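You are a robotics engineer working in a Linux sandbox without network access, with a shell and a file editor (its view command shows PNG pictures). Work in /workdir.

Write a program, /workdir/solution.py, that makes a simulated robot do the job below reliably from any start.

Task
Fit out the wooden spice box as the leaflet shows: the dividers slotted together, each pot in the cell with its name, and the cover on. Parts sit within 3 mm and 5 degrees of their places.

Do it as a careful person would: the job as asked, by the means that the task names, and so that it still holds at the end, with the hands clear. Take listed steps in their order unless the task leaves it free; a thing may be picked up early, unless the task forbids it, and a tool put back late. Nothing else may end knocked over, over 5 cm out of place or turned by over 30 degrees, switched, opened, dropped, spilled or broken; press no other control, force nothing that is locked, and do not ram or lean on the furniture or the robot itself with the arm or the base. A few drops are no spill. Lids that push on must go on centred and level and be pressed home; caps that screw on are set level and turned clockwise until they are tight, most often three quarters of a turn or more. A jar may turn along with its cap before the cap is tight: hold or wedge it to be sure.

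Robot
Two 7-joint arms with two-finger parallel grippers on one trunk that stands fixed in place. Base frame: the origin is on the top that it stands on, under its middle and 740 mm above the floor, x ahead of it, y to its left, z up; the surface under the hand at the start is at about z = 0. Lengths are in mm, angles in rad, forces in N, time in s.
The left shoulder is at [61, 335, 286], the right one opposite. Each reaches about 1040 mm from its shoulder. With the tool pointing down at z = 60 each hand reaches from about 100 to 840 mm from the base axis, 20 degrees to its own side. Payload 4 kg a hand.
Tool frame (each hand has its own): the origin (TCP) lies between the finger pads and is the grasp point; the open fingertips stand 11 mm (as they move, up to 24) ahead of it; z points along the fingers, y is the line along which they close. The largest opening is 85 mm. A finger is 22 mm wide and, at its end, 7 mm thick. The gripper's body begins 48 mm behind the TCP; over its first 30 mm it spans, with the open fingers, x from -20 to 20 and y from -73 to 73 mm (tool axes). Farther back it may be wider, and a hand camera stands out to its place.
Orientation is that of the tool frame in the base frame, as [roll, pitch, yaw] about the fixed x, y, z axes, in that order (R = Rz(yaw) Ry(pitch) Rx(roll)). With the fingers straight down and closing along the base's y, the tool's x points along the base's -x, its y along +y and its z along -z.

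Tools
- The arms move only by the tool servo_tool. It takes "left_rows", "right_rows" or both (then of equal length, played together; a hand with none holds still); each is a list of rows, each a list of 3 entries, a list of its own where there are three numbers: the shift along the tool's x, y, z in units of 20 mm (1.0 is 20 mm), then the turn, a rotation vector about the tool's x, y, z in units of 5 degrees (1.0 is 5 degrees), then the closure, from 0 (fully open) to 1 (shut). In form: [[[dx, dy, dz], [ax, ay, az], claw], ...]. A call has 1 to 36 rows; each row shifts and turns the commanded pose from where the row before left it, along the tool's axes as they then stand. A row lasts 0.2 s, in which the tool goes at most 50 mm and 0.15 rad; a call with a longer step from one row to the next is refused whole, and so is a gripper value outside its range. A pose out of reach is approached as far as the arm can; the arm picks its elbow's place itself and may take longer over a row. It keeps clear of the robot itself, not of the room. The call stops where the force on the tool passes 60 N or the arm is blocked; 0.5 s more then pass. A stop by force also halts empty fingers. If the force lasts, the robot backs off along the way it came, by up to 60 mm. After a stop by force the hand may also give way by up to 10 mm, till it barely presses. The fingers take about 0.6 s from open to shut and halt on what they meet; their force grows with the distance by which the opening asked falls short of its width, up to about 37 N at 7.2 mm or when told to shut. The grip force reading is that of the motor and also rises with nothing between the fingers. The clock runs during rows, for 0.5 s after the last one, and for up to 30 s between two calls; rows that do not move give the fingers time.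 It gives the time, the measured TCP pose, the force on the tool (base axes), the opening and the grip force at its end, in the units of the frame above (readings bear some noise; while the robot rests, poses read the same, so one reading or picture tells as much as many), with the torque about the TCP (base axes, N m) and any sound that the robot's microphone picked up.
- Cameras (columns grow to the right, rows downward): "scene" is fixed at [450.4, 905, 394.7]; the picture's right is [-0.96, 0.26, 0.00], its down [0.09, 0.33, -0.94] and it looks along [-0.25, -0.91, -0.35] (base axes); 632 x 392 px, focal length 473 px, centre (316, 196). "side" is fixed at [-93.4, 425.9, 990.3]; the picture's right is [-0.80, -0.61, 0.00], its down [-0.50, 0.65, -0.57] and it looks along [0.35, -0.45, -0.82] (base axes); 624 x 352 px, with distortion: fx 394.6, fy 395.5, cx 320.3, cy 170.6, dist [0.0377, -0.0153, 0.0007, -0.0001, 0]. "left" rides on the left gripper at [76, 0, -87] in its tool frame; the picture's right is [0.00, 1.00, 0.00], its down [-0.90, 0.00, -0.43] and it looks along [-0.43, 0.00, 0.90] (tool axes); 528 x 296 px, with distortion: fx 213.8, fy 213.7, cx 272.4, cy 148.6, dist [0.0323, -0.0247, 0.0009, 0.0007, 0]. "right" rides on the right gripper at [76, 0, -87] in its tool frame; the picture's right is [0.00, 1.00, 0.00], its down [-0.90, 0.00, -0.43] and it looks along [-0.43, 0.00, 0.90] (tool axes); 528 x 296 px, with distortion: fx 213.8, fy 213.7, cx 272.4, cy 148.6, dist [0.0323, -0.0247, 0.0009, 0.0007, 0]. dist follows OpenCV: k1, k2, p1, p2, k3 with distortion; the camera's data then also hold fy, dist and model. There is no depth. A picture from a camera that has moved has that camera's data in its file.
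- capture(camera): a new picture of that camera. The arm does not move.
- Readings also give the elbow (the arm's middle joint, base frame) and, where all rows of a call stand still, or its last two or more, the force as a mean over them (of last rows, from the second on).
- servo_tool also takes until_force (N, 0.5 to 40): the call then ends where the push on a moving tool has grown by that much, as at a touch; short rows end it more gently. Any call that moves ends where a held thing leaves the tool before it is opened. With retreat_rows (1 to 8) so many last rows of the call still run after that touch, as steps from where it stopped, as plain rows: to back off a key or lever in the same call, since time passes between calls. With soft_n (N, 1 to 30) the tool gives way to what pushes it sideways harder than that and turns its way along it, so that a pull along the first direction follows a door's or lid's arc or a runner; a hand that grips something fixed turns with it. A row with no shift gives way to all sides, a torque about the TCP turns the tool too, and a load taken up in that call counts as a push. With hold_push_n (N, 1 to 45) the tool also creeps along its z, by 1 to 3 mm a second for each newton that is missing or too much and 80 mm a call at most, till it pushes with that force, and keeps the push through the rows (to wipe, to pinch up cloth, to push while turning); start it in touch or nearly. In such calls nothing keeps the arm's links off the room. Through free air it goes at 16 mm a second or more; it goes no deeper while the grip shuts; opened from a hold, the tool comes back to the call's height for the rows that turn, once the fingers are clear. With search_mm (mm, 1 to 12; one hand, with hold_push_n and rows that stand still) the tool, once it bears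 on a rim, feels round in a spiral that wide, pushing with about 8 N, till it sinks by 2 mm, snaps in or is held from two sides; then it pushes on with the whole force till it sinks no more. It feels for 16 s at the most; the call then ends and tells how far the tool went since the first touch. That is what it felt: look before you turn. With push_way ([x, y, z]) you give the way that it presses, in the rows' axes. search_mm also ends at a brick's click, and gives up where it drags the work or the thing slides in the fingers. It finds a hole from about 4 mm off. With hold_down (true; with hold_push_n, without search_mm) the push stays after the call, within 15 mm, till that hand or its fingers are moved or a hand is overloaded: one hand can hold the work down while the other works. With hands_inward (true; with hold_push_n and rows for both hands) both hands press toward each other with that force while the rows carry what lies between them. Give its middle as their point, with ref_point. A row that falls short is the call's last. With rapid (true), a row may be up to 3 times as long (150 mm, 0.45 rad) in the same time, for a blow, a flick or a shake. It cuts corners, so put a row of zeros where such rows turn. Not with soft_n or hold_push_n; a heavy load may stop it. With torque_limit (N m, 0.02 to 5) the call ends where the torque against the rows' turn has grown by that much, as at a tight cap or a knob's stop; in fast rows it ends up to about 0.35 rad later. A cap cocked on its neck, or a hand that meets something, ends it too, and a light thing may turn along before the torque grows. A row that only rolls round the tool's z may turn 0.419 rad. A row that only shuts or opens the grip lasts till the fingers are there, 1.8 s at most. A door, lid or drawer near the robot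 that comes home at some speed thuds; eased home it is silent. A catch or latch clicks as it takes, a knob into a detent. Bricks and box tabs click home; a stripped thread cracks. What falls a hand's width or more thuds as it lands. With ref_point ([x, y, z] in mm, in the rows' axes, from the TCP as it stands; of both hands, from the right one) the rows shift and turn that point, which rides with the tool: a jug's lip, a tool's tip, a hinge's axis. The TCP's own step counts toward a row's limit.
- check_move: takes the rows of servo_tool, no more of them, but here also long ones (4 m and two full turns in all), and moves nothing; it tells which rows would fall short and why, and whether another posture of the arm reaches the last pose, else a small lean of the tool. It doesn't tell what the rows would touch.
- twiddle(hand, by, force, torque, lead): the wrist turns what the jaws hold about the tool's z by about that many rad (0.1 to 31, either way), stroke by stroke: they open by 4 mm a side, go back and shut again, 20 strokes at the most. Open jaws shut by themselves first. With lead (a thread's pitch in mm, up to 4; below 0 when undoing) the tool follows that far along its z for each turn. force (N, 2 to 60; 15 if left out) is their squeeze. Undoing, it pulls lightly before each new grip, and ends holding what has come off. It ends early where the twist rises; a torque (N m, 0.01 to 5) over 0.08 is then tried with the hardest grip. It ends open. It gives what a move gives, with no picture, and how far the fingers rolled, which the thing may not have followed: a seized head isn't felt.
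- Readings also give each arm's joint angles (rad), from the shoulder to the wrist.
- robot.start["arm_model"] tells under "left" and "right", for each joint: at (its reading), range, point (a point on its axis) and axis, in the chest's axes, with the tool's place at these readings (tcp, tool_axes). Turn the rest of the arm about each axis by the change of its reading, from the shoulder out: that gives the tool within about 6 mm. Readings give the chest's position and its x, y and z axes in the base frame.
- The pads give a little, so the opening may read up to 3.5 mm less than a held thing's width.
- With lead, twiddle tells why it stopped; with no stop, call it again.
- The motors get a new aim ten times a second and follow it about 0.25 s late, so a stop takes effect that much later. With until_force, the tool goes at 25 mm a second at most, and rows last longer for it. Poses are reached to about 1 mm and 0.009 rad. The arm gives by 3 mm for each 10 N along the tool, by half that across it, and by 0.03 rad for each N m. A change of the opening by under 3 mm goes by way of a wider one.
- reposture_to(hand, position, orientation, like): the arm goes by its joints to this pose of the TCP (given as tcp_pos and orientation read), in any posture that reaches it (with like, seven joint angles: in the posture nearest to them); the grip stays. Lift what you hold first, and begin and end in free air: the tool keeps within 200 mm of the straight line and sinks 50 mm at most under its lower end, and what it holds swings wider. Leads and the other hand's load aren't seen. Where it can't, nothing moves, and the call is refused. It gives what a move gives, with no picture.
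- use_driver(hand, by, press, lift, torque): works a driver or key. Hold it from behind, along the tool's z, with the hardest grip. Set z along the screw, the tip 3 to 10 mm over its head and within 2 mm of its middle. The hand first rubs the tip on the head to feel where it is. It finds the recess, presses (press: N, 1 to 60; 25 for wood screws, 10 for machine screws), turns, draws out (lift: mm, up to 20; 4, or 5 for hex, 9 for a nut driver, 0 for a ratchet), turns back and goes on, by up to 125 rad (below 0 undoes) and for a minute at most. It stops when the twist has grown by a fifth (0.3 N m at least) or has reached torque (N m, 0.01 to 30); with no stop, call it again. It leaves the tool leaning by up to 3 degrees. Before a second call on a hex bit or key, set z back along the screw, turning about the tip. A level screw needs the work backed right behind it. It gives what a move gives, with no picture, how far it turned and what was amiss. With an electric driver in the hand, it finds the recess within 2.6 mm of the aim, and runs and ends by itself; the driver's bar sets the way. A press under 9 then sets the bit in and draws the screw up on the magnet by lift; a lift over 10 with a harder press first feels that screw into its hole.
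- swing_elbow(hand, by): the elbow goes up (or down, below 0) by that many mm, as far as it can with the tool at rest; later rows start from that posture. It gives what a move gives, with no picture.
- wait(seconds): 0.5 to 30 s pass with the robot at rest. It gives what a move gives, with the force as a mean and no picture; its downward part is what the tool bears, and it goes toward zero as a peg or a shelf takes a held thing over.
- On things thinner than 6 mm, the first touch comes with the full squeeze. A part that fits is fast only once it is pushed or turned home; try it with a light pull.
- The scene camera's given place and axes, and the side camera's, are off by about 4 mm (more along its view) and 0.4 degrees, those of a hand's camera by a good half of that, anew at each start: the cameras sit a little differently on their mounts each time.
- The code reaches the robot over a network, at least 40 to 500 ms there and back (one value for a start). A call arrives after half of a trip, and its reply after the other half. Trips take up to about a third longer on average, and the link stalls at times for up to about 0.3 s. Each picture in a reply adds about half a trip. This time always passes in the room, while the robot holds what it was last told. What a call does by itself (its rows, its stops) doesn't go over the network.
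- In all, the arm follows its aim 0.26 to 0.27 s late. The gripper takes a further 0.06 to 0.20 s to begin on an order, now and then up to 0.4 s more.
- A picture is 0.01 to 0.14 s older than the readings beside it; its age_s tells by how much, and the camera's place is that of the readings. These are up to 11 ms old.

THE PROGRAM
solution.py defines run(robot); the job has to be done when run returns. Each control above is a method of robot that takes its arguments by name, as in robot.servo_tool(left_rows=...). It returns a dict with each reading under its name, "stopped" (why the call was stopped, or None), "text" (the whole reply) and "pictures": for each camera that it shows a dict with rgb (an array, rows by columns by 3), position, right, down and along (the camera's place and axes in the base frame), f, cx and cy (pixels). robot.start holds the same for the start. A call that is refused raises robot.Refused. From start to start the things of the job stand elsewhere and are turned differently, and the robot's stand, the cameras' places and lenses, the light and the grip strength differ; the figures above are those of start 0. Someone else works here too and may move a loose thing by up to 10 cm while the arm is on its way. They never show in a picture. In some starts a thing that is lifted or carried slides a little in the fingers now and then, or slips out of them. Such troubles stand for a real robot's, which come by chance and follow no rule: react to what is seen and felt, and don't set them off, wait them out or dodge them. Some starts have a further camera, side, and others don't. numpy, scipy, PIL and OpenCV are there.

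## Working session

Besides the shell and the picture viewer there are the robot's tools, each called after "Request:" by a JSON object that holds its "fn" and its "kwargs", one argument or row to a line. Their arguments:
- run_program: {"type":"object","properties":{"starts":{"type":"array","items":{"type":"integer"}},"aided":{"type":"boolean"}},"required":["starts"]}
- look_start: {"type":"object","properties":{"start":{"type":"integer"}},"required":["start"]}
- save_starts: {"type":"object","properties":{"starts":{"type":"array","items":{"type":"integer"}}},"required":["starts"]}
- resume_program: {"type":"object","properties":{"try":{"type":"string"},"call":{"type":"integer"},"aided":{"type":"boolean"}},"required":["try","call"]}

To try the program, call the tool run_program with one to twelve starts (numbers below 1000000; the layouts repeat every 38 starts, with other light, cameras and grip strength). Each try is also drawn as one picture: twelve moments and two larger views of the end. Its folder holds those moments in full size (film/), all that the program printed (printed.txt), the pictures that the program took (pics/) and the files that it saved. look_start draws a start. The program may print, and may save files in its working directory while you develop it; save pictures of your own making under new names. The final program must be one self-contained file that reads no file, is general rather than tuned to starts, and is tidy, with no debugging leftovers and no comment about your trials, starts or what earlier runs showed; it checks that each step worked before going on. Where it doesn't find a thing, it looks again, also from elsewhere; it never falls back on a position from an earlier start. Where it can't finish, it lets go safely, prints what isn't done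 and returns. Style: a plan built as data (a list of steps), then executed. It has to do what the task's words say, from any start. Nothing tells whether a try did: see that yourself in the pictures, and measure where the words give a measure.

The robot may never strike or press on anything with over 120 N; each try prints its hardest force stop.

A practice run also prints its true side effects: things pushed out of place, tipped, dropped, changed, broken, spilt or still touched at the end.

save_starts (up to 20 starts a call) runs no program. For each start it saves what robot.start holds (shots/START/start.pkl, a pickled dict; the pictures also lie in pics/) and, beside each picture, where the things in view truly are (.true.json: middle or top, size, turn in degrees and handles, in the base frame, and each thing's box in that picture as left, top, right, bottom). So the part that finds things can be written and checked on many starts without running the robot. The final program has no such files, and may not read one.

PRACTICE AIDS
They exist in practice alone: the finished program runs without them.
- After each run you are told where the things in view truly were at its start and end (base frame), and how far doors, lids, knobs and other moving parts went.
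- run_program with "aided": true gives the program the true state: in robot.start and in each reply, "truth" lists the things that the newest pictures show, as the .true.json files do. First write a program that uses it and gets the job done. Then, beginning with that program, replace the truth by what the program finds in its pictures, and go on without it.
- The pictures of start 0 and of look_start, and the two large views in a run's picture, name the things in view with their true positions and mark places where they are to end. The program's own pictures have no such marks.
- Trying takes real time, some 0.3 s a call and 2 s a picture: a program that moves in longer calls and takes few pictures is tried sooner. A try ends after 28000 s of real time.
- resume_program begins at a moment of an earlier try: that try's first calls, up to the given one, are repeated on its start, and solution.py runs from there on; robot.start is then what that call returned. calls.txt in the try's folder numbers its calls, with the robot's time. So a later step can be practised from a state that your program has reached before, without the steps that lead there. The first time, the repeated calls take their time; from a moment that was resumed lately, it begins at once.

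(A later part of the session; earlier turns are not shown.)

Request:
{"fn": "run_program", "kwargs": {
  "starts": [4,13],
  "aided": true
}}

```text
start 4: the program ran to its end; ended at 83 s after 46 calls; force stops 0; side effects: none; picture: runs/008_start4/film.png
truly, at the start (base frame, mm): wooden spice box middle [442.0, -300.0, 19.0], turned 141.0 degrees; long divider middle [187.0, 117.0, 25.0], turned -45.0 degrees; short divider middle [153.0, 83.0, 25.0], turned -45.0 degrees; short divider middle [221.0, 151.0, 25.0], turned -45.0 degrees; turmeric pot middle [794.0, -560.0, 24.0], turned -6.0 degrees; chilli pot middle [600.0, -489.0, 25.0], turned 129.0 degrees; cardamom pot middle [627.0, -246.0, 25.0], turned -135.0 degrees; salt pot middle [877.0, -493.0, 24.0], turned -50.0 degrees; mustard pot middle [537.0, -480.0, 24.0], turned -3.0 degrees; cumin pot middle [573.0, -186.0, 24.0], turned 15.0 degrees; glazed cover middle [302.0, -130.0, 40.0], turned 42.0 degrees; divider board middle [272.0, 32.0, 11.0], turned -45.0 degrees; spice box leaflet middle [627.0, -19.0, 133.0], turned -44.0 degrees; jar board middle [718.0, -407.0, 6.0], turned -44.0 degrees
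truly, at the end (base frame, mm): wooden spice box middle [442.0, -300.0, 19.0], turned 141.0 degrees; long divider middle [187.0, 117.0, 25.0], turned -45.0 degrees; short divider middle [153.0, 83.0, 25.0], turned -45.0 degrees; short divider middle [221.0, 151.0, 25.0], turned -45.0 degrees; turmeric pot middle [794.0, -560.0, 24.0], turned -6.0 degrees; chilli pot middle [600.0, -489.0, 25.0], turned 129.0 degrees; cardamom pot middle [627.0, -246.0, 25.0], turned -135.0 degrees; salt pot middle [877.0, -493.0, 24.0], turned -50.0 degrees; mustard pot middle [537.0, -480.0, 24.0], turned -3.0 degrees; cumin pot middle [573.0, -186.0, 24.0], turned 15.0 degrees; glazed cover middle [302.0, -130.0, 40.0], turned 42.0 degrees; divider board middle [272.0, 32.0, 11.0], turned -45.0 degrees
vey right [-0.485, 0.084, 0.124, 1.379, -0.01, 1.681, -0.969] [-0.59  0.09 -0.    1.38 -0.    1.68 -0.99] 6.8
survey left [0.702, 0.049, -0.065, 1.419, 0.005, 1.677, 0.806] [0.77 0.05 0.   1.42 0.   1.68 0.81] 12.2
survey left [0.747, 0.112, -0.094, 1.375, 0.253, 1.908, 0.778] [0.83 0.11 0.   1.38 0.24 1.91 0.79] 14.2
park [0.66, -0.023, -0.096, 1.1, -0.038, 1.019, 0.037] [54.9, 341.5, 707.6]
survey right [-0.012, 0.002, -0.36, 1.463, 0.002, 1.677, -1.913] [ 0.35 -0.01 -0.    1.47  0.    1.68 -1.92] 20.5
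box right [-0.332, 0.353, -0.466, 2.07, 0.223, 0.77, 0.122] [ 0.04  0.31 -0.    2.08 -0.    0.75  0.36] 24.7
box right [0.227, 0.407, 0.066, 1.913, -0.035, 0.824, -1.895] [ 0.18  0.41 -0.    1.91  0.    0.82 -1.93] 29.2
turmeric pot right [-0.38, 1.169, 0.175, 0.449, -0.454, 1.337, -2.119] [-0.41  1.17 -0.    0.45 -0.29  1.32 -2.16] 32.9
turmeric pot right [-0.016, 1.019, 0.227, 0.878, 0.106, 1.066, -1.042] [-0.1   1.02 -0.    0.87  0.33  1.09 -1.15] 36.6
chilli pot right [-0.216, 0.675, 0.03, 1.449, -0.023, 1.014, -0.798] [-0.23  0.67 -0.    1.45  0.    1.01 -0.82] 39.1
chilli pot right [-0.026, 0.836, 0.421, 1.189, -0.332, 1.19, -2.096] [-0.23  0.82 -0.    1.18 -0.    1.16 -2.32] 42.6
cardamom pot right [0.344, 0.846, 0.302, 1.138, -0.237, 1.19, -2.147] [ 0.2   0.84 -0.    1.13  0.    1.17 -2.3 ] 45.3
cardamom pot right [0.169, 0.696, -0.059, 1.401, 0.045, 1.04, -0.836] [ 0.21  0.69 -0.    1.4   0.    1.04 -0.81] 48.8
salt pot right [-0.103, 1.035, 0.019, 0.843, 0.148, 0.951, -0.482] [-0.11  1.03 -0.    0.85  0.17  0.95 -0.49] 52.0
NO VIEW salt pot
mustard pot right [-0.356, 0.541, -0.108, 1.73, 0.073, 0.871, -0.304] [-0.28  0.54 -0.    1.73  0.    0.87 -0.24] 54.9
mustard pot right [-0.061, 0.642, 0.276, 1.546, -0.202, 0.986, -1.627] [-0.23  0.64 -0.    1.54 -0.01  0.97 -1.79] 58.4
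cumin pot right [0.44, 0.714, 0.152, 1.381, -0.108, 1.059, -1.847] [ 0.36  0.71 -0.    1.38  0.    1.05 -1.93] 61.2
cumin pot right [0.152, 0.616, -0.23, 1.606, 0.168, 0.935, -0.513] [ 0.3   0.6  -0.    1.61  0.    0.93 -0.38] 64.8
cover left [0.977, 0.532, -0.204, 1.559, 0.119, 1.061, -0.379] [ 1.11  0.52  0.    1.57  0.    1.05 -0.28] 72.0
cover left [1.262, 0.62, 0.185, 1.386, -0.117, 1.147, -1.794] [ 1.16  0.62  0.    1.38  0.    1.14 -1.89] 75.9
dividers left [1.351, 0.178, 0.18, 2.325, -0.058, 0.646, -1.916] [ 1.2   0.18  0.    2.32 -0.01  0.65 -1.98] 78.6
dividers left [0.794, 0.372, -0.202, 2.089, 0.003, 1.028, -0.213] [ 0.95  0.36  0.    2.1  -0.07  1.03 -0.13] 82.4

start 13: the program ran to its end; ended at 107 s after 49 calls; force stops 0; side effects: none; picture: runs/008_start13/film.png
truly, at the start (base frame, mm): wooden spice box middle [185.0, -80.0, 19.0], turned -90.0 degrees; long divider middle [271.0, 395.0, 25.0], turned -89.0 degrees; short divider middle [223.0, 394.0, 25.0], turned -89.0 degrees; short divider middle [319.0, 396.0, 25.0], turned -89.0 degrees; turmeric pot middle [208.0, -241.0, 36.0], turned -126.0 degrees; chilli pot middle [404.0, -313.0, 24.0], turned 0.0 degrees; cardamom pot middle [340.0, -141.0, 24.0], turned -43.0 degrees; salt pot middle [196.0, -526.0, 25.0], turned 1.0 degrees; mustard pot middle [378.0, -437.0, 24.0], turned 46.0 degrees; cumin pot middle [120.0, -419.0, 24.0], turned 96.0 degrees; glazed cover middle [100.0, 153.0, 36.0], turned -173.0 degrees; spice box leaflet middle [492.0, -25.0, 133.0], turned -88.0 degrees; jar board middle [265.0, -350.0, 6.0], turned -90.0 degrees
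truly, at the end (base frame, mm): wooden spice box middle [185.0, -80.0, 19.0], turned -90.0 degrees; long divider middle [271.0, 395.0, 25.0], turned -89.0 degrees; short divider middle [223.0, 394.0, 25.0], turned -89.0 degrees; short divider middle [319.0, 396.0, 25.0], turned -89.0 degrees; turmeric pot middle [208.0, -241.0, 36.0], turned -126.0 degrees; chilli pot middle [404.0, -313.0, 24.0], turned 0.0 degrees; cardamom pot middle [340.0, -141.0, 24.0], turned -43.0 degrees; salt pot middle [196.0, -526.0, 25.0], turned 1.0 degrees; mustard pot middle [378.0, -437.0, 24.0], turned 46.0 degrees; cumin pot middle [120.0, -419.0, 24.0], turned 96.0 degrees; glazed cover middle [100.0, 153.0, 36.0], turned -173.0 degrees; divider board middle [274.0, 275.0, 11.0], turned -89.0 degrees; spice box leaflet middle [492.0, -25.0, 133.0], turned -88.0 degrees
01  1.68 -0.99] 8.3
survey left [0.504, 0.056, -0.278, 1.415, 0.014, 1.672, 0.794] [ 0.77  0.05  0.    1.42 -0.    1.67  0.81] 14.3
survey left [0.574, 0.122, -0.309, 1.37, 0.274, 1.92, 0.744] [0.84 0.11 0.   1.38 0.25 1.91 0.78] 16.6
park [0.485, -0.019, -0.272, 1.098, -0.035, 1.018, 0.024] [54.4, 337.6, 706.0]
survey right [-0.079, -0.005, -0.419, 1.47, -0.003, 1.672, -1.915] [ 0.35 -0.02 -0.    1.48  0.    1.67 -1.93] 23.2
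box right [0.26, 0.286, -0.827, 2.238, 0.311, 0.733, 1.349] [ 0.95  0.19 -0.    2.26 -0.    0.7   1.7 ] 31.1
box right [0.796, 0.143, -0.447, 2.339, 0.099, 0.672, -0.819] [ 1.21  0.12 -0.    2.35  0.    0.67 -0.71] 36.0
turmeric pot right [0.152, 0.136, -0.002, 2.379, -0.274, 0.923, -0.485] [ 0.16  0.14 -0.    2.38 -0.28  0.92 -0.49] 39.2
turmeric pot right [0.422, 0.206, -0.321, 2.3, 0.175, 0.99, 0.106] [ 0.71  0.19 -0.    2.31  0.11  0.98  0.19] 43.1
chilli pot right [-0.084, 0.276, -0.073, 2.194, 0.033, 0.675, 0.506] [-0.02  0.27 -0.    2.2   0.    0.67  0.54] 46.0
chilli pot right [-0.391, 0.403, -0.428, 2.021, 0.243, 0.764, 1.838] [-0.06  0.36 -0.    2.03  0.    0.74  2.08] 49.9
cardamom pot right [0.014, 0.442, -0.618, 2.028, 0.356, 0.777, 1.772] [ 0.48  0.36 -0.    2.04 -0.    0.73  2.14] 52.7
cardamom pot right [0.284, 0.264, -0.278, 2.218, 0.113, 0.67, 0.48] [ 0.52  0.25 -0.    2.23 -0.    0.67  0.6 ] 56.5
salt pot right [-0.794, 0.07, 0.36, 2.452, -0.038, 0.623, 1.18] [-1.13  0.07 -0.    2.44  0.    0.62  1.12] 60.2
salt pot right [-0.963, 0.197, 0.127, 2.297, -0.037, 0.648, 2.618] [-1.07  0.2  -0.    2.29  0.    0.65  2.57] 64.0
mustard pot right [-0.48, 0.384, -0.094, 2.0, 0.045, 0.759, 2.45] [-0.4   0.38 -0.    2.   -0.01  0.76  2.5 ] 67.1
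mustard pot right [-0.23, 0.269, 0.255, 2.21, -0.106, 0.672, 1.157] [-0.44  0.27 -0.    2.2   0.    0.67  1.03] 71.0
cumin pot right [0.368, 0.415, 0.337, 2.412, 0.225, 0.976, 0.319] [ 0.11  0.41 -0.    2.4   0.31  1.01  0.16] 73.8
cumin pot right [-0.463, 0.585, 0.719, 2.18, -0.227, 1.223, 0.4] [-0.98  0.5  -0.    2.16 -0.    1.18 -0.01] 77.8
cover right [1.332, 0.466, -0.201, 1.679, 0.113, 1.005, 0.124] [ 1.47  0.45 -0.    1.69  0.01  1.    0.22] 83.7
cover right [1.049, 0.618, -0.604, 1.506, 0.374, 1.136, 1.538] [ 1.42  0.54 -0.    1.52  0.    1.08  1.84] 87.8
dividers left [-0.005, 0.311, 0.26, 2.173, 0.009, 1.0, 0.239] [-0.21  0.31  0.    2.17  0.08  1.    0.13] 102.2
dividers left [0.424, 0.084, 0.581, 2.47, -0.091, 0.606, -1.356] [-0.11  0.09  0.    2.45 -0.01  0.6  -1.47] 106.3
```

```bash
cd /workdir; ls runs
```

```text
003_start2
004_start0
005_start2
006_start2
007_start2
008_start13
008_start4
```

```bash
cd /workdir && ls -la . src tools runs && cat src/a_head.py
```

```text
.:
total 56
drwxr-xr-x  9 agent agent  4096 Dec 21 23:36 .
drwxr-xr-x 22 root  root   4096 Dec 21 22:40 ..
drwxr-xr-x  2 agent agent  4096 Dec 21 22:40 pics
drwxr-xr-x  9 agent agent  4096 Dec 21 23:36 runs
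drwxr-xr-x 40 agent agent  4096 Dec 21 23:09 shots
-rw-r--r--  1 agent agent 19448 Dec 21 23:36 solution.py
drwxr-xr-x  2 agent agent  4096 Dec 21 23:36 src
drwxr-xr-x  3 agent agent  4096 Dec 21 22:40 start0
drwxr-xr-x  2 agent agent  4096 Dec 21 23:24 tmp
drwxr-xr-x  2 agent agent  4096 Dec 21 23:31 tools

runs:
total 36
drwxr-xr-x 9 agent agent 4096 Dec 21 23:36 .
drwxr-xr-x 9 agent agent 4096 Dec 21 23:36 ..
drwxr-xr-x 3 agent agent 4096 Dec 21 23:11 003_start2
drwxr-xr-x 4 agent agent 4096 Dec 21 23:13 004_start0
drwxr-xr-x 4 agent agent 4096 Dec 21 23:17 005_start2
drwxr-xr-x 4 agent agent 4096 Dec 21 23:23 006_start2
drwxr-xr-x 4 agent agent 4096 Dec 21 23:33 007_start2
drwxr-xr-x 4 agent agent 4096 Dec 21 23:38 008_start13
drwxr-xr-x 4 agent agent 4096 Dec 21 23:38 008_start4

src:
total 28
drwxr-xr-x 2 agent agent  4096 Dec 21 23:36 .
drwxr-xr-x 9 agent agent  4096 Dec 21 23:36 ..
-rw-r--r-- 1 agent agent  3412 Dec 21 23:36 a_head.py
-rw-r--r-- 1 agent agent 12272 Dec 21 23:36 d_arm.py
-rw-r--r-- 1 agent agent  3764 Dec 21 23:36 dev_collect.py

tools:
total 104
drwxr-xr-x 2 agent agent  4096 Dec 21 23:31 .
drwxr-xr-x 9 agent agent  4096 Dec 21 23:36 ..
-rw-r--r-- 1 agent agent   862 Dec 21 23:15 kin0.py
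-rw-r--r-- 1 agent agent  1857 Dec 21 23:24 m1.py
-rw-r--r-- 1 agent agent  2319 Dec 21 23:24 m2.py
-rw-r--r-- 1 agent agent  1171 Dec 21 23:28 m3.py
-rw-r--r-- 1 agent agent  2415 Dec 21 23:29 m4.py
-rw-r--r-- 1 agent agent  1378 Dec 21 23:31 m5.py
-rw-r--r-- 1 agent agent   776 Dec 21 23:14 sheet.py
-rw-r--r-- 1 agent agent   595 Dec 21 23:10 tab.py
-rw-r--r-- 1 agent agent 45911 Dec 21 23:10 tab.txt
-rw-r--r-- 1 agent agent   876 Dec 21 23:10 tab2.py
-rw-r--r-- 1 agent agent   323 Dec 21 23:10 truth.py
-rw-r--r-- 1 agent agent  1287 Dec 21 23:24 v0.py
-rw-r--r-- 1 agent agent  2432 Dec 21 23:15 xlib.py
"""Fit out the spice box: slot the dividers in, set the six pots in their cells, put the cover on.

Everything is found with the hand cameras. Poses are 4 x 4 matrices in the base frame, lengths
are in mm and angles in rad. The job is the list PLAN at the end of this file.
"""
import itertools

import cv2
import numpy as np
from scipy.ndimage import gaussian_filter1d, maximum_filter
from scipy.spatial.transform import Rotation

# ---------------------------------------------------------------------------------------------
# The parts. The frames of the box, the cover and the pots lie in the middle of their undersides,
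# that of a divider in the middle of its top edge; x runs along the long side or the lettering.
# ---------------------------------------------------------------------------------------------
BOX_OUTER, BOX_LIP, BOX_INNER = (104.0, 72.0), (98.5, 66.5), (94.0, 62.0)     # half sizes
FLOOR_Z, SHOULDER_Z, GUIDE_Z, LIP_Z = 8.0, 30.0, 34.0, 38.0
DOT_RADIUS, DOT_OFFSET = 12.2, -0.95
DIVIDER_HEIGHT, DIVIDER_THICKNESS = 26.0, 4.0
DIVIDER_HALF = {"long": 93.5, "short": 61.5}
RACK_PITCH, BOARD_Z = 48.0, 12.0
POT_RADIUS, POT_HEIGHT, LID_HEIGHT, WINDOW_RADIUS = 25.0, 48.0, 11.0, 21.5
COVER_WINDOW, COVER_BAR, COVER_HEIGHT = (88.3, 56.5), 9.0, 35.0
KNOB_RADIUS, KNOB_TOP = 11.0, 59.0
LEAFLET_HALF, LEAFLET_FOOT, LEAFLET_LEAN, LEAFLET_HEIGHT = 210.0, 193.0, 153.0, 265.0
CELLS = {"turmeric": (-64.0, 32.0), "chilli": (0.0, 32.0), "cardamom": (64.0, 32.0),
         "salt": (-64.0, -32.0), "mustard": (0.0, -32.0), "cumin": (64.0, -32.0)}


class Trouble(Exception):
    """A step did not go as planned."""


# ---------------------------------------------------------------------------------------------
# Geometry
# ---------------------------------------------------------------------------------------------
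DEG = np.pi / 180
DOWN = np.diag([-1.0, 1.0, -1.0, 1.0])


def shift(x=0.0, y=0.0, z=0.0):
    pose = np.eye(4)
    pose[:3, 3] = x, y, z
    return pose


def turn(x=0.0, y=0.0, z=0.0):
    pose = np.eye(4)
    pose[:3, :3] = cv2.Rodrigues(np.array([x, y, z], float))[0]
    return pose


def twist(six):
    """The pose of a shift and a rotation vector."""
    return shift(*six[:3]) @ turn(*six[3:])


def untwist(pose):
    return np.r_[pose[:3, 3], Rotation.from_matrix(pose[:3, :3]).as_rotvec()]


def inverse(pose):
    return np.linalg.inv(pose)


def carry(pose, points):
    return np.asarray(points, float) @ pose[:3, :3].T + pose[:3, 3]


def unit(vectors):
    return vectors / (np.linalg.norm(vectors, axis=-1, keepdims=True) + 1e-12)


def wrap(angle):
    return (angle + np.pi) % (2 * np.pi) - np.pi


def yaw_of(pose):
    return np.arctan2(pose[1, 0], pose[0, 0])


def tilt_of(pose):
    return np.arccos(np.clip(pose[2, 2], -1, 1))


def flat(x, y, z, yaw):
    return shift(x, y, z) @ turn(z=yaw)


def pointing_down(point, yaw, lean=0.0):
    """A tool pose; a positive lean swings the fingers toward the camera's side."""
    return flat(*point, yaw) @ DOWN @ turn(y=lean)


def yaw_and_swing(tool):
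    """Split a tool's orientation into its turn about the vertical and its lean."""
    quat = Rotation.from_matrix(DOWN[:3, :3] @ tool[:3, :3]).as_quat()
    yaw = -2 * np.arctan2(quat[2], quat[3])
    return yaw, untwist(DOWN @ turn(z=-yaw) @ tool)[3:]


def grid(*axes):
    return np.stack(np.meshgrid(*axes, indexing="ij"), -1).reshape(-1, len(axes))
```

```bash
cd /workdir && cat src/d_arm.py && cat src/dev_collect.py
```

```text
# ---------------------------------------------------------------------------------------------
# Room to move: solids measured against a hand made of balls
# ---------------------------------------------------------------------------------------------
def block(pose, low, high):
    """The distance function of a cuboid."""
    into = inverse(pose @ shift(*np.add(low, high) / 2))
    half = np.subtract(high, low) / 2

    def distance(points):
        over = np.abs(carry(into, points)) - half
        return np.linalg.norm(np.maximum(over, 0), axis=-1) + np.minimum(over.max(-1), 0)
    return distance


def cylinder(pose, radius, height):
    into = inverse(pose @ shift(z=height / 2))

    def distance(points):
        local = carry(into, points)
        over = np.stack([np.hypot(local[..., 0], local[..., 1]) - radius,
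                         np.abs(local[..., 2]) - height / 2], -1)
        return np.linalg.norm(np.maximum(over, 0), axis=-1) + np.minimum(over.max(-1), 0)
    return distance


def capsule(start, end, radius):
    start, along = np.array(start, float), np.subtract(end, start)

    def distance(points):
        share = np.clip((points - start) @ along / (along @ along), 0, 1)
        return np.linalg.norm(points - start - share[..., None] * along, axis=-1) - radius
    return distance


def wall(normal, offset):
    return lambda points: offset - points @ np.array(normal, float)


def fingertip(gap):
    """How far the fingertips stand ahead of the TCP at this opening."""
    return float(np.interp(gap, [0, 25, 50, 70, 85], [23.8, 22.8, 19.8, 15.5, 11.0]))


def hand_balls(gap):
    """Fingers, links, body, camera and wrist as rows of x, y, z, radius, margins included."""
    tip = fingertip(gap)
    balls = [(x, side * (gap / 2 + r), tip - back, r)
             for side in (-1, 1) for x in (-7.5, 0, 7.5)
             for back, r in ((4, 4), (10, 4.5), (17, 5.5), (25, 7), (34, 9))]
    balls += [(0, side * (gap / 2 + out), z, 24)
              for side in (-1, 1) for out, z in ((10, -42), (14, -60), (0, -75))]
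    balls += [(0, 0, -70, 26), (0, 0, -105, 48), (0, 0, -145, 58), (0, 0, -200, 56),
              (0, 0, -255, 56), (0, 0, -310, 64)]
    balls += [(84, 0, -100, 34), (55, 0, -125, 34), (-45, 0, -130, 32),
              (55, -25, -175, 34), (55, 25, -175, 34)]
    return np.array(balls, float)


# ---------------------------------------------------------------------------------------------
# An arm
# ---------------------------------------------------------------------------------------------
OPEN = 85.0
ROW_MM, ROW_RAD, MAX_ROWS = 45.0, 0.14, 34
GRID_MM, GRID_RAD = 1.0, 0.5 * DEG              # the finest steps that the arm takes
CAMERA_AT = np.array([76.0, 0.0, -87.0])


class Arm:
    def __init__(self, robot, side):
        self.robot, self.side = robot, side
        self.reading = robot.start
        self.opening = OPEN
        self.load = np.zeros((0, 4))            # balls round what is held, in the tool frame
        self.eye = Eye()
        model = robot.start["arm_model"][side]
        points = np.vstack([model["point"], model["tcp"]]) + robot.start["chest position"]
        self.shoulder = np.r_[points[0, :2], points[1, 2]]
        links = np.diff(points[[1, 3, 5, 7]], axis=0)
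        self.upper, self.fore, self.hand = np.linalg.norm(links, axis=1)
        self.signs = np.ones(7)
        self.signs[::2] = np.sign((np.array(model["axis"])[::2] * np.vstack([[0, 0, 1], links])).sum(1))

    # -- readings --
    @property
    def pose(self):
        pose = shift(*self.reading[self.side + "_tcp_pos"])
        pose[:3, :3] = Rotation.from_euler("xyz", self.reading[self.side + "_orientation"]).as_matrix()
        return pose

    @property
    def gap(self):
        return self.reading[self.side + "_finger_gap"]

    @property
    def force(self):
        return np.array(self.reading[self.side + "_ft_force"])

    @property
    def torque(self):
        return np.array(self.reading[self.side + "_wrist_torque"])

    def solids(self):
        """This arm as something that the other one has to keep away from."""
        pose, elbow = self.pose, self.reading[self.side + "_elbow"]
        return [capsule(self.shoulder, elbow, 65), capsule(elbow, self.wrist(pose), 65),
                capsule(self.wrist(pose), carry(pose, [0, 0, -40]), 80),
                capsule(carry(pose, CAMERA_AT), carry(pose, [0, 0, -150]), 45)]

    # -- kinematics, with the elbow up --
    def wrist(self, pose):
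        return pose[..., :3, 3] - self.hand * pose[..., :3, 2]

    def bearing(self, point):
        return np.arctan2(point[1] - self.shoulder[1], point[0] - self.shoulder[0])

    def roll(self, pose):
        """The tool's turn about the vertical, counted from the middle of the wrist's range."""
        return wrap(yaw_and_swing(pose)[0] - self.bearing(self.wrist(pose)) - np.pi)

    def bend(self, wrist):
        """Shoulder and elbow angles that bring the wrist to these points."""
        out = wrist - self.shoulder
        span = np.linalg.norm(out, axis=-1)
        elbow = np.arccos(np.clip((span ** 2 - self.upper ** 2 - self.fore ** 2)
                                  / (2 * self.upper * self.fore), -1, 1))
        lift = np.arccos(out[..., 2] / span) - np.arctan2(self.fore * np.sin(elbow),
                                                          self.upper + self.fore * np.cos(elbow))
        return lift, elbow

    def elbow(self, wrist):
        lift = self.bend(wrist)[0][..., None]
        outward = unit((wrist - self.shoulder) * [1, 1, 0])
        return self.shoulder + self.upper * (np.sin(lift) * outward + np.cos(lift) * [0, 0, 1])

    def joints(self, pose):
        wrist = self.wrist(pose)
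        lift, elbow = self.bend(wrist)
        rest = (turn(y=-lift - elbow) @ turn(z=-self.bearing(wrist)) @ pose @ turn(z=np.pi))[:3, :3]
        way = 1.0 if rest[0, 2] >= 0 else -1.0
        fifth = np.arctan2(way * rest[1, 2], way * rest[0, 2])
        sixth = way * np.arccos(np.clip(rest[2, 2], -1, 1))
        seventh = np.arctan2(way * rest[2, 1], -way * rest[2, 0])
        return self.signs * [self.bearing(wrist), lift, 0, elbow, fifth, sixth, seventh]

    def reaches(self, poses):
        """Which of these poses leave the elbow and the wrist short of their ends."""
        wrist = self.wrist(poses)
        elbow = self.bend(wrist)[1]
        folded = (unit(wrist - self.elbow(wrist)) * poses[..., :3, 2]).sum(-1)
        return (elbow > 0.35) & (elbow < 2.46) & (folded > np.cos(1.95))

    def room(self, poses, solids, gap=None, load=None):
        """The least clearance from the solids of the hand, its load and the forearm at each pose."""
        balls = np.vstack([hand_balls(self.gap if gap is None else gap),
                           self.load if load is None else load])
        centres = np.einsum("nij,kj->nki", poses[:, :3, :3], balls[:, :3]) + poses[:, None, :3, 3]
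        wrist = self.wrist(poses)
        forearm = [wrist + share * (self.elbow(wrist) - wrist) for share in (0.3, 0.65, 1.0)]
        centres = np.concatenate([centres, np.stack(forearm, 1)], 1)
        radii = np.r_[balls[:, 3], 60, 60, 70]
        return np.min([(solid(centres) - radii).min(1) for solid in solids], axis=0)

    # -- paths --
    def sweep(self, start, end, round_base):
        """Poses from start to end, straight or round the arm's base, turning the way the wrist can."""
        ends = []
        for pose in (start, end):
            bearing = self.bearing(self.wrist(pose))
            wrist = self.wrist(pose)
            place = ([bearing, np.hypot(*(wrist - self.shoulder)[:2]), pose[2, 3]] if round_base
                     else pose[:3, 3])
            ends.append(np.r_[place, bearing + np.pi + self.roll(pose), yaw_and_swing(pose)[1]])
        poses = []
        for state in np.linspace(*ends, 25):
            pose = flat(*state[:4]) @ DOWN @ turn(*state[4:])
            if round_base:
                pose[:2, 3] = (self.shoulder[:2] + self.hand * pose[:2, 2]
                               + state[1] * np.array([np.cos(state[0]), np.sin(state[0])]))
            poses.append(pose)
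        return poses

    def route(self, start, end, solids):
        """The lowest clear path between two poses, or None."""
        ends = self.room(np.array([start, end]), solids)
        for height in (0, 110, 140, 180, 240, 300, 380):
            if 0 < height <= min(start[2, 3], end[2, 3]):
                continue
            rise, fall = max(height - start[2, 3], 0), max(height - end[2, 3], 0)
            for round_base in (False, True):
                poses = np.array([shift(z=z) @ start for z in np.linspace(0, rise, 8)]
                                 + self.sweep(shift(z=rise) @ start, shift(z=fall) @ end, round_base)
                                 + [shift(z=z) @ end for z in np.linspace(fall, 0, 8)])
                away = np.linalg.norm(poses[:, None, :3, 3] - [start[:3, 3], end[:3, 3]], axis=-1)
                needed = np.minimum(12, (ends - 1 + 0.15 * np.maximum(away - 40, 0)).min(1))
                if (self.room(poses, solids) >= needed).all() and self.reaches(poses[away.min(1) > 25]).all():
                    return poses
        return None

    # -- moves --
    def rows(self, steps):
        claw = float(np.clip(1 - self.opening / OPEN, 0, 1))
        return [[(step[:3] / 20).tolist(), (step[3:] / (5 * DEG)).tolist(), claw] for step in steps]

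    def send(self, steps, **options):
        """Play steps given in the tool's axes; return why the call was stopped, if it was."""
        self.reading = self.robot.servo_tool(**{self.side + "_rows": self.rows(steps)}, **options)
        return self.reading["stopped"]

    @staticmethod
    def paced(poses, speed):
        """Steps along the poses that keep within a row's limits and start and end gently."""
        parts = np.array([untwist(inverse(a) @ b) for a, b in zip(poses, poses[1:])])
        effort = np.r_[0, np.cumsum(1e-9 + np.maximum(np.linalg.norm(parts[:, :3], axis=1) / ROW_MM,
                                                      np.linalg.norm(parts[:, 3:], axis=1) / ROW_RAD))]
        count = int(np.ceil(effort[-1] / speed)) + 1
        pace = np.minimum(np.minimum(np.arange(count), np.arange(count)[::-1]) + 1, 2)
        marks = [poses[0]]
        for at in np.cumsum(pace) / pace.sum() * effort[-1]:
            k = min(np.searchsorted(effort, at) - 1, len(parts) - 1)
            marks.append(poses[k] @ twist(parts[k] * (at - effort[k]) / (effort[k + 1] - effort[k])))
        return [untwist(inverse(a) @ b) for a, b in zip(marks, marks[1:])]

    def follow(self, poses, speed=1.0):
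        steps = self.paced(poses, speed) + [np.zeros(6)]
        for first in range(0, len(steps), MAX_ROWS):
            stopped = self.send(steps[first:first + MAX_ROWS])
            if stopped:
                raise Trouble(f"the {self.side} arm was stopped: {stopped}")

    def at(self, pose, mm=8.0, angle=2.5 * DEG):
        error = untwist(inverse(pose) @ self.pose)
        return np.linalg.norm(error[:3]) < mm and np.linalg.norm(error[3:]) < angle

    def go(self, pose, solids):
        """Travel through free air to a pose."""
        for _ in range(3):
            poses = self.route(self.pose, pose, solids)
            if poses is None:
                raise Trouble(f"the {self.side} arm has no clear way")
            self.follow(poses, 0.8 if len(self.load) else 1.0)
            if self.at(pose):
                return
        raise Trouble(f"the {self.side} arm fell short")

    def slide(self, pose, speed=0.6):
        """Go straight to a nearby pose."""
        self.follow([self.pose, pose], speed)

    def straighten(self, pose):
        """Go by the joints to a pose in free air, with the elbow up and the wrist unwound."""
        self.reading = self.robot.reposture_to(
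            hand=self.side, position=pose[:3, 3].tolist(), like=self.joints(pose).tolist(),
            orientation=Rotation.from_matrix(pose[:3, :3]).as_euler("xyz").tolist())

    def set_opening(self, opening):
        self.opening = opening
        self.send([np.zeros(6)])

    def look(self):
        return View(self.robot.capture(camera=self.side)["pictures"][self.side], self.eye, self.pose, self.gap)


class Eye: pass
class View:
    def __init__(s,*a): pass
def run(robot):
    import json,time
    T={}
    def upd(r):
        tr=r.get('truth') or []
        if isinstance(tr,dict): tr=tr.get('things',[])
        for t in tr: T[(t['name'],tuple(t['centre']))]=t
    upd(robot.start)
    L,R=Arm(robot,'left'),Arm(robot,'right'); log=[]
    def snap(a,tag):
        r=robot.capture(camera=a.side); upd(r)
        log.append(dict(tag=tag,side=a.side,pose=a.pose,gap=a.gap,pic=r['pictures'][a.side],q=a.reading[a.side+'_joint angles']))
        print(tag,a.side,a.reading[a.side+'_joint angles'],np.round(a.joints(a.pose),2),a.reading['clock'])
    floor=[wall([0,0,-1],0)]
    for a,p in((R,(350,-524,430)),(L,(300,100,430))):
        s=a.pose; up=shift(z=380-s[2,3])@s; up[0,3]=min(up[0,3],400)
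        a.follow([s,shift(z=330-min(330,s[2,3]))@s,up])
        goal=pointing_down(p,90*DEG)
        if np.abs(np.array(a.reading[a.side+'_joint angles'])-a.joints(a.pose))[:6].max()>0.7: a.straighten(goal); print('straightened',a.side)
        else: a.go(goal,floor)
        snap(a,'survey')
    L.go(pointing_down((300,170,440),90*DEG,-20*DEG),floor); snap(L,'survey')
    parkL=pointing_down((440,-45,700),135*DEG,60*DEG); parkR=pointing_down((350,-524,430),90*DEG)
    L.go(parkL,floor); print('park',L.reading['left_joint angles'],L.reading['left_elbow'])
    R.go(pointing_down((350,-224,430),90*DEG),floor); snap(R,'survey')
    def P(t): return flat(t['centre'][0],t['centre'][1],t['foot_top_z'][0],t['yaw']*DEG)
    def get(n): return [t for t in T.values() if n in t['name']]
    def solids(a):
        o=floor+(L if a is R else R).solids()+[cylinder(shift(60,s*330),55,300) for s in(-1,1)]+[cylinder(shift(),70,100),capsule([0,0,80],[-200,0,900],45)]
        for t in T.values():
            h=np.array(t['size'])/2
            if 'leaflet' in t['name']:
                F=P(t)@shift(y=-96.5); o+=[block(F@turn(x=-30*DEG),[-210,0,0],[210,200,306]),wall(F[:3,1],F[:3,1]@F[:3,3]+215)]
            else: o.append(block(P(t),[-h[0],-h[1],0],[h[0],h[1],t['foot_top_z'][1]-t['foot_top_z'][0]]))
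        return o
    def view(target,h,tag,yaws=None,arms=None):
        best=None
        for a in arms:
            S=solids(a); c=[]
            for lean in (0,-20,20,-40,40):
                for y in (np.arange(0,360,30)*DEG if yaws is None else yaws):
                    p=pointing_down(target,y,lean*DEG)@shift(-76+0.16*h,0,87-h)
                    if abs(a.roll(p))<2.6: c.append((abs(lean)/10+abs(a.roll(p)-a.roll(a.pose))*.5,p))
            c.sort(key=lambda z:z[0]); ps=np.array([p for _,p in c]); ok=a.reaches(ps)&(a.room(ps,S)>5)
            for (cost,p),k in zip(c,ok):
                if k and (best is None or cost<best[0]-1): best=(cost,a,p); break
        if best is None: print('NO VIEW',tag); return
        _,a,p=best
        o,pk=(L,parkL) if a is R else (R,parkR)
        try:
            if not o.at(pk): o.go(pk,solids(o))
            a.go(p,solids(a)); snap(a,tag); return a
        except Trouble as e: print('TROUBLE',tag,e,a.reading[a.side+'_joint angles'],np.round(a.joints(p),2))
    b=get('wooden spice box')[0]; by=b['yaw']*DEG
    for y in (90,270): view([*b['centre'][:2],20],215,'box',[by+y*DEG+d for d in(0,-.5,.5)],[R])
    for t in get(' pot'):
        a=view(t['centre'],200,t['name'],None,[R])
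        if a: view(t['centre'],200,t['name'],[yaw_and_swing(a.pose)[0]+d for d in (1.5,-1.5)],[R])
    c=get('cover')[0]; d=get('long')[0]
    for y in (90,0): view([*c['centre'][:2],45],230,'cover',[(c['yaw']+y+k)*DEG for k in (0,180)],[L,R])
    for y in (90,0): view(d['centre'],200,'dividers',[(d['yaw']+y+k)*DEG for k in (0,180)],[L,R])
    import pickle; pickle.dump(dict(log=log,truth=list(T.values())),open('data.pkl','wb'))
```

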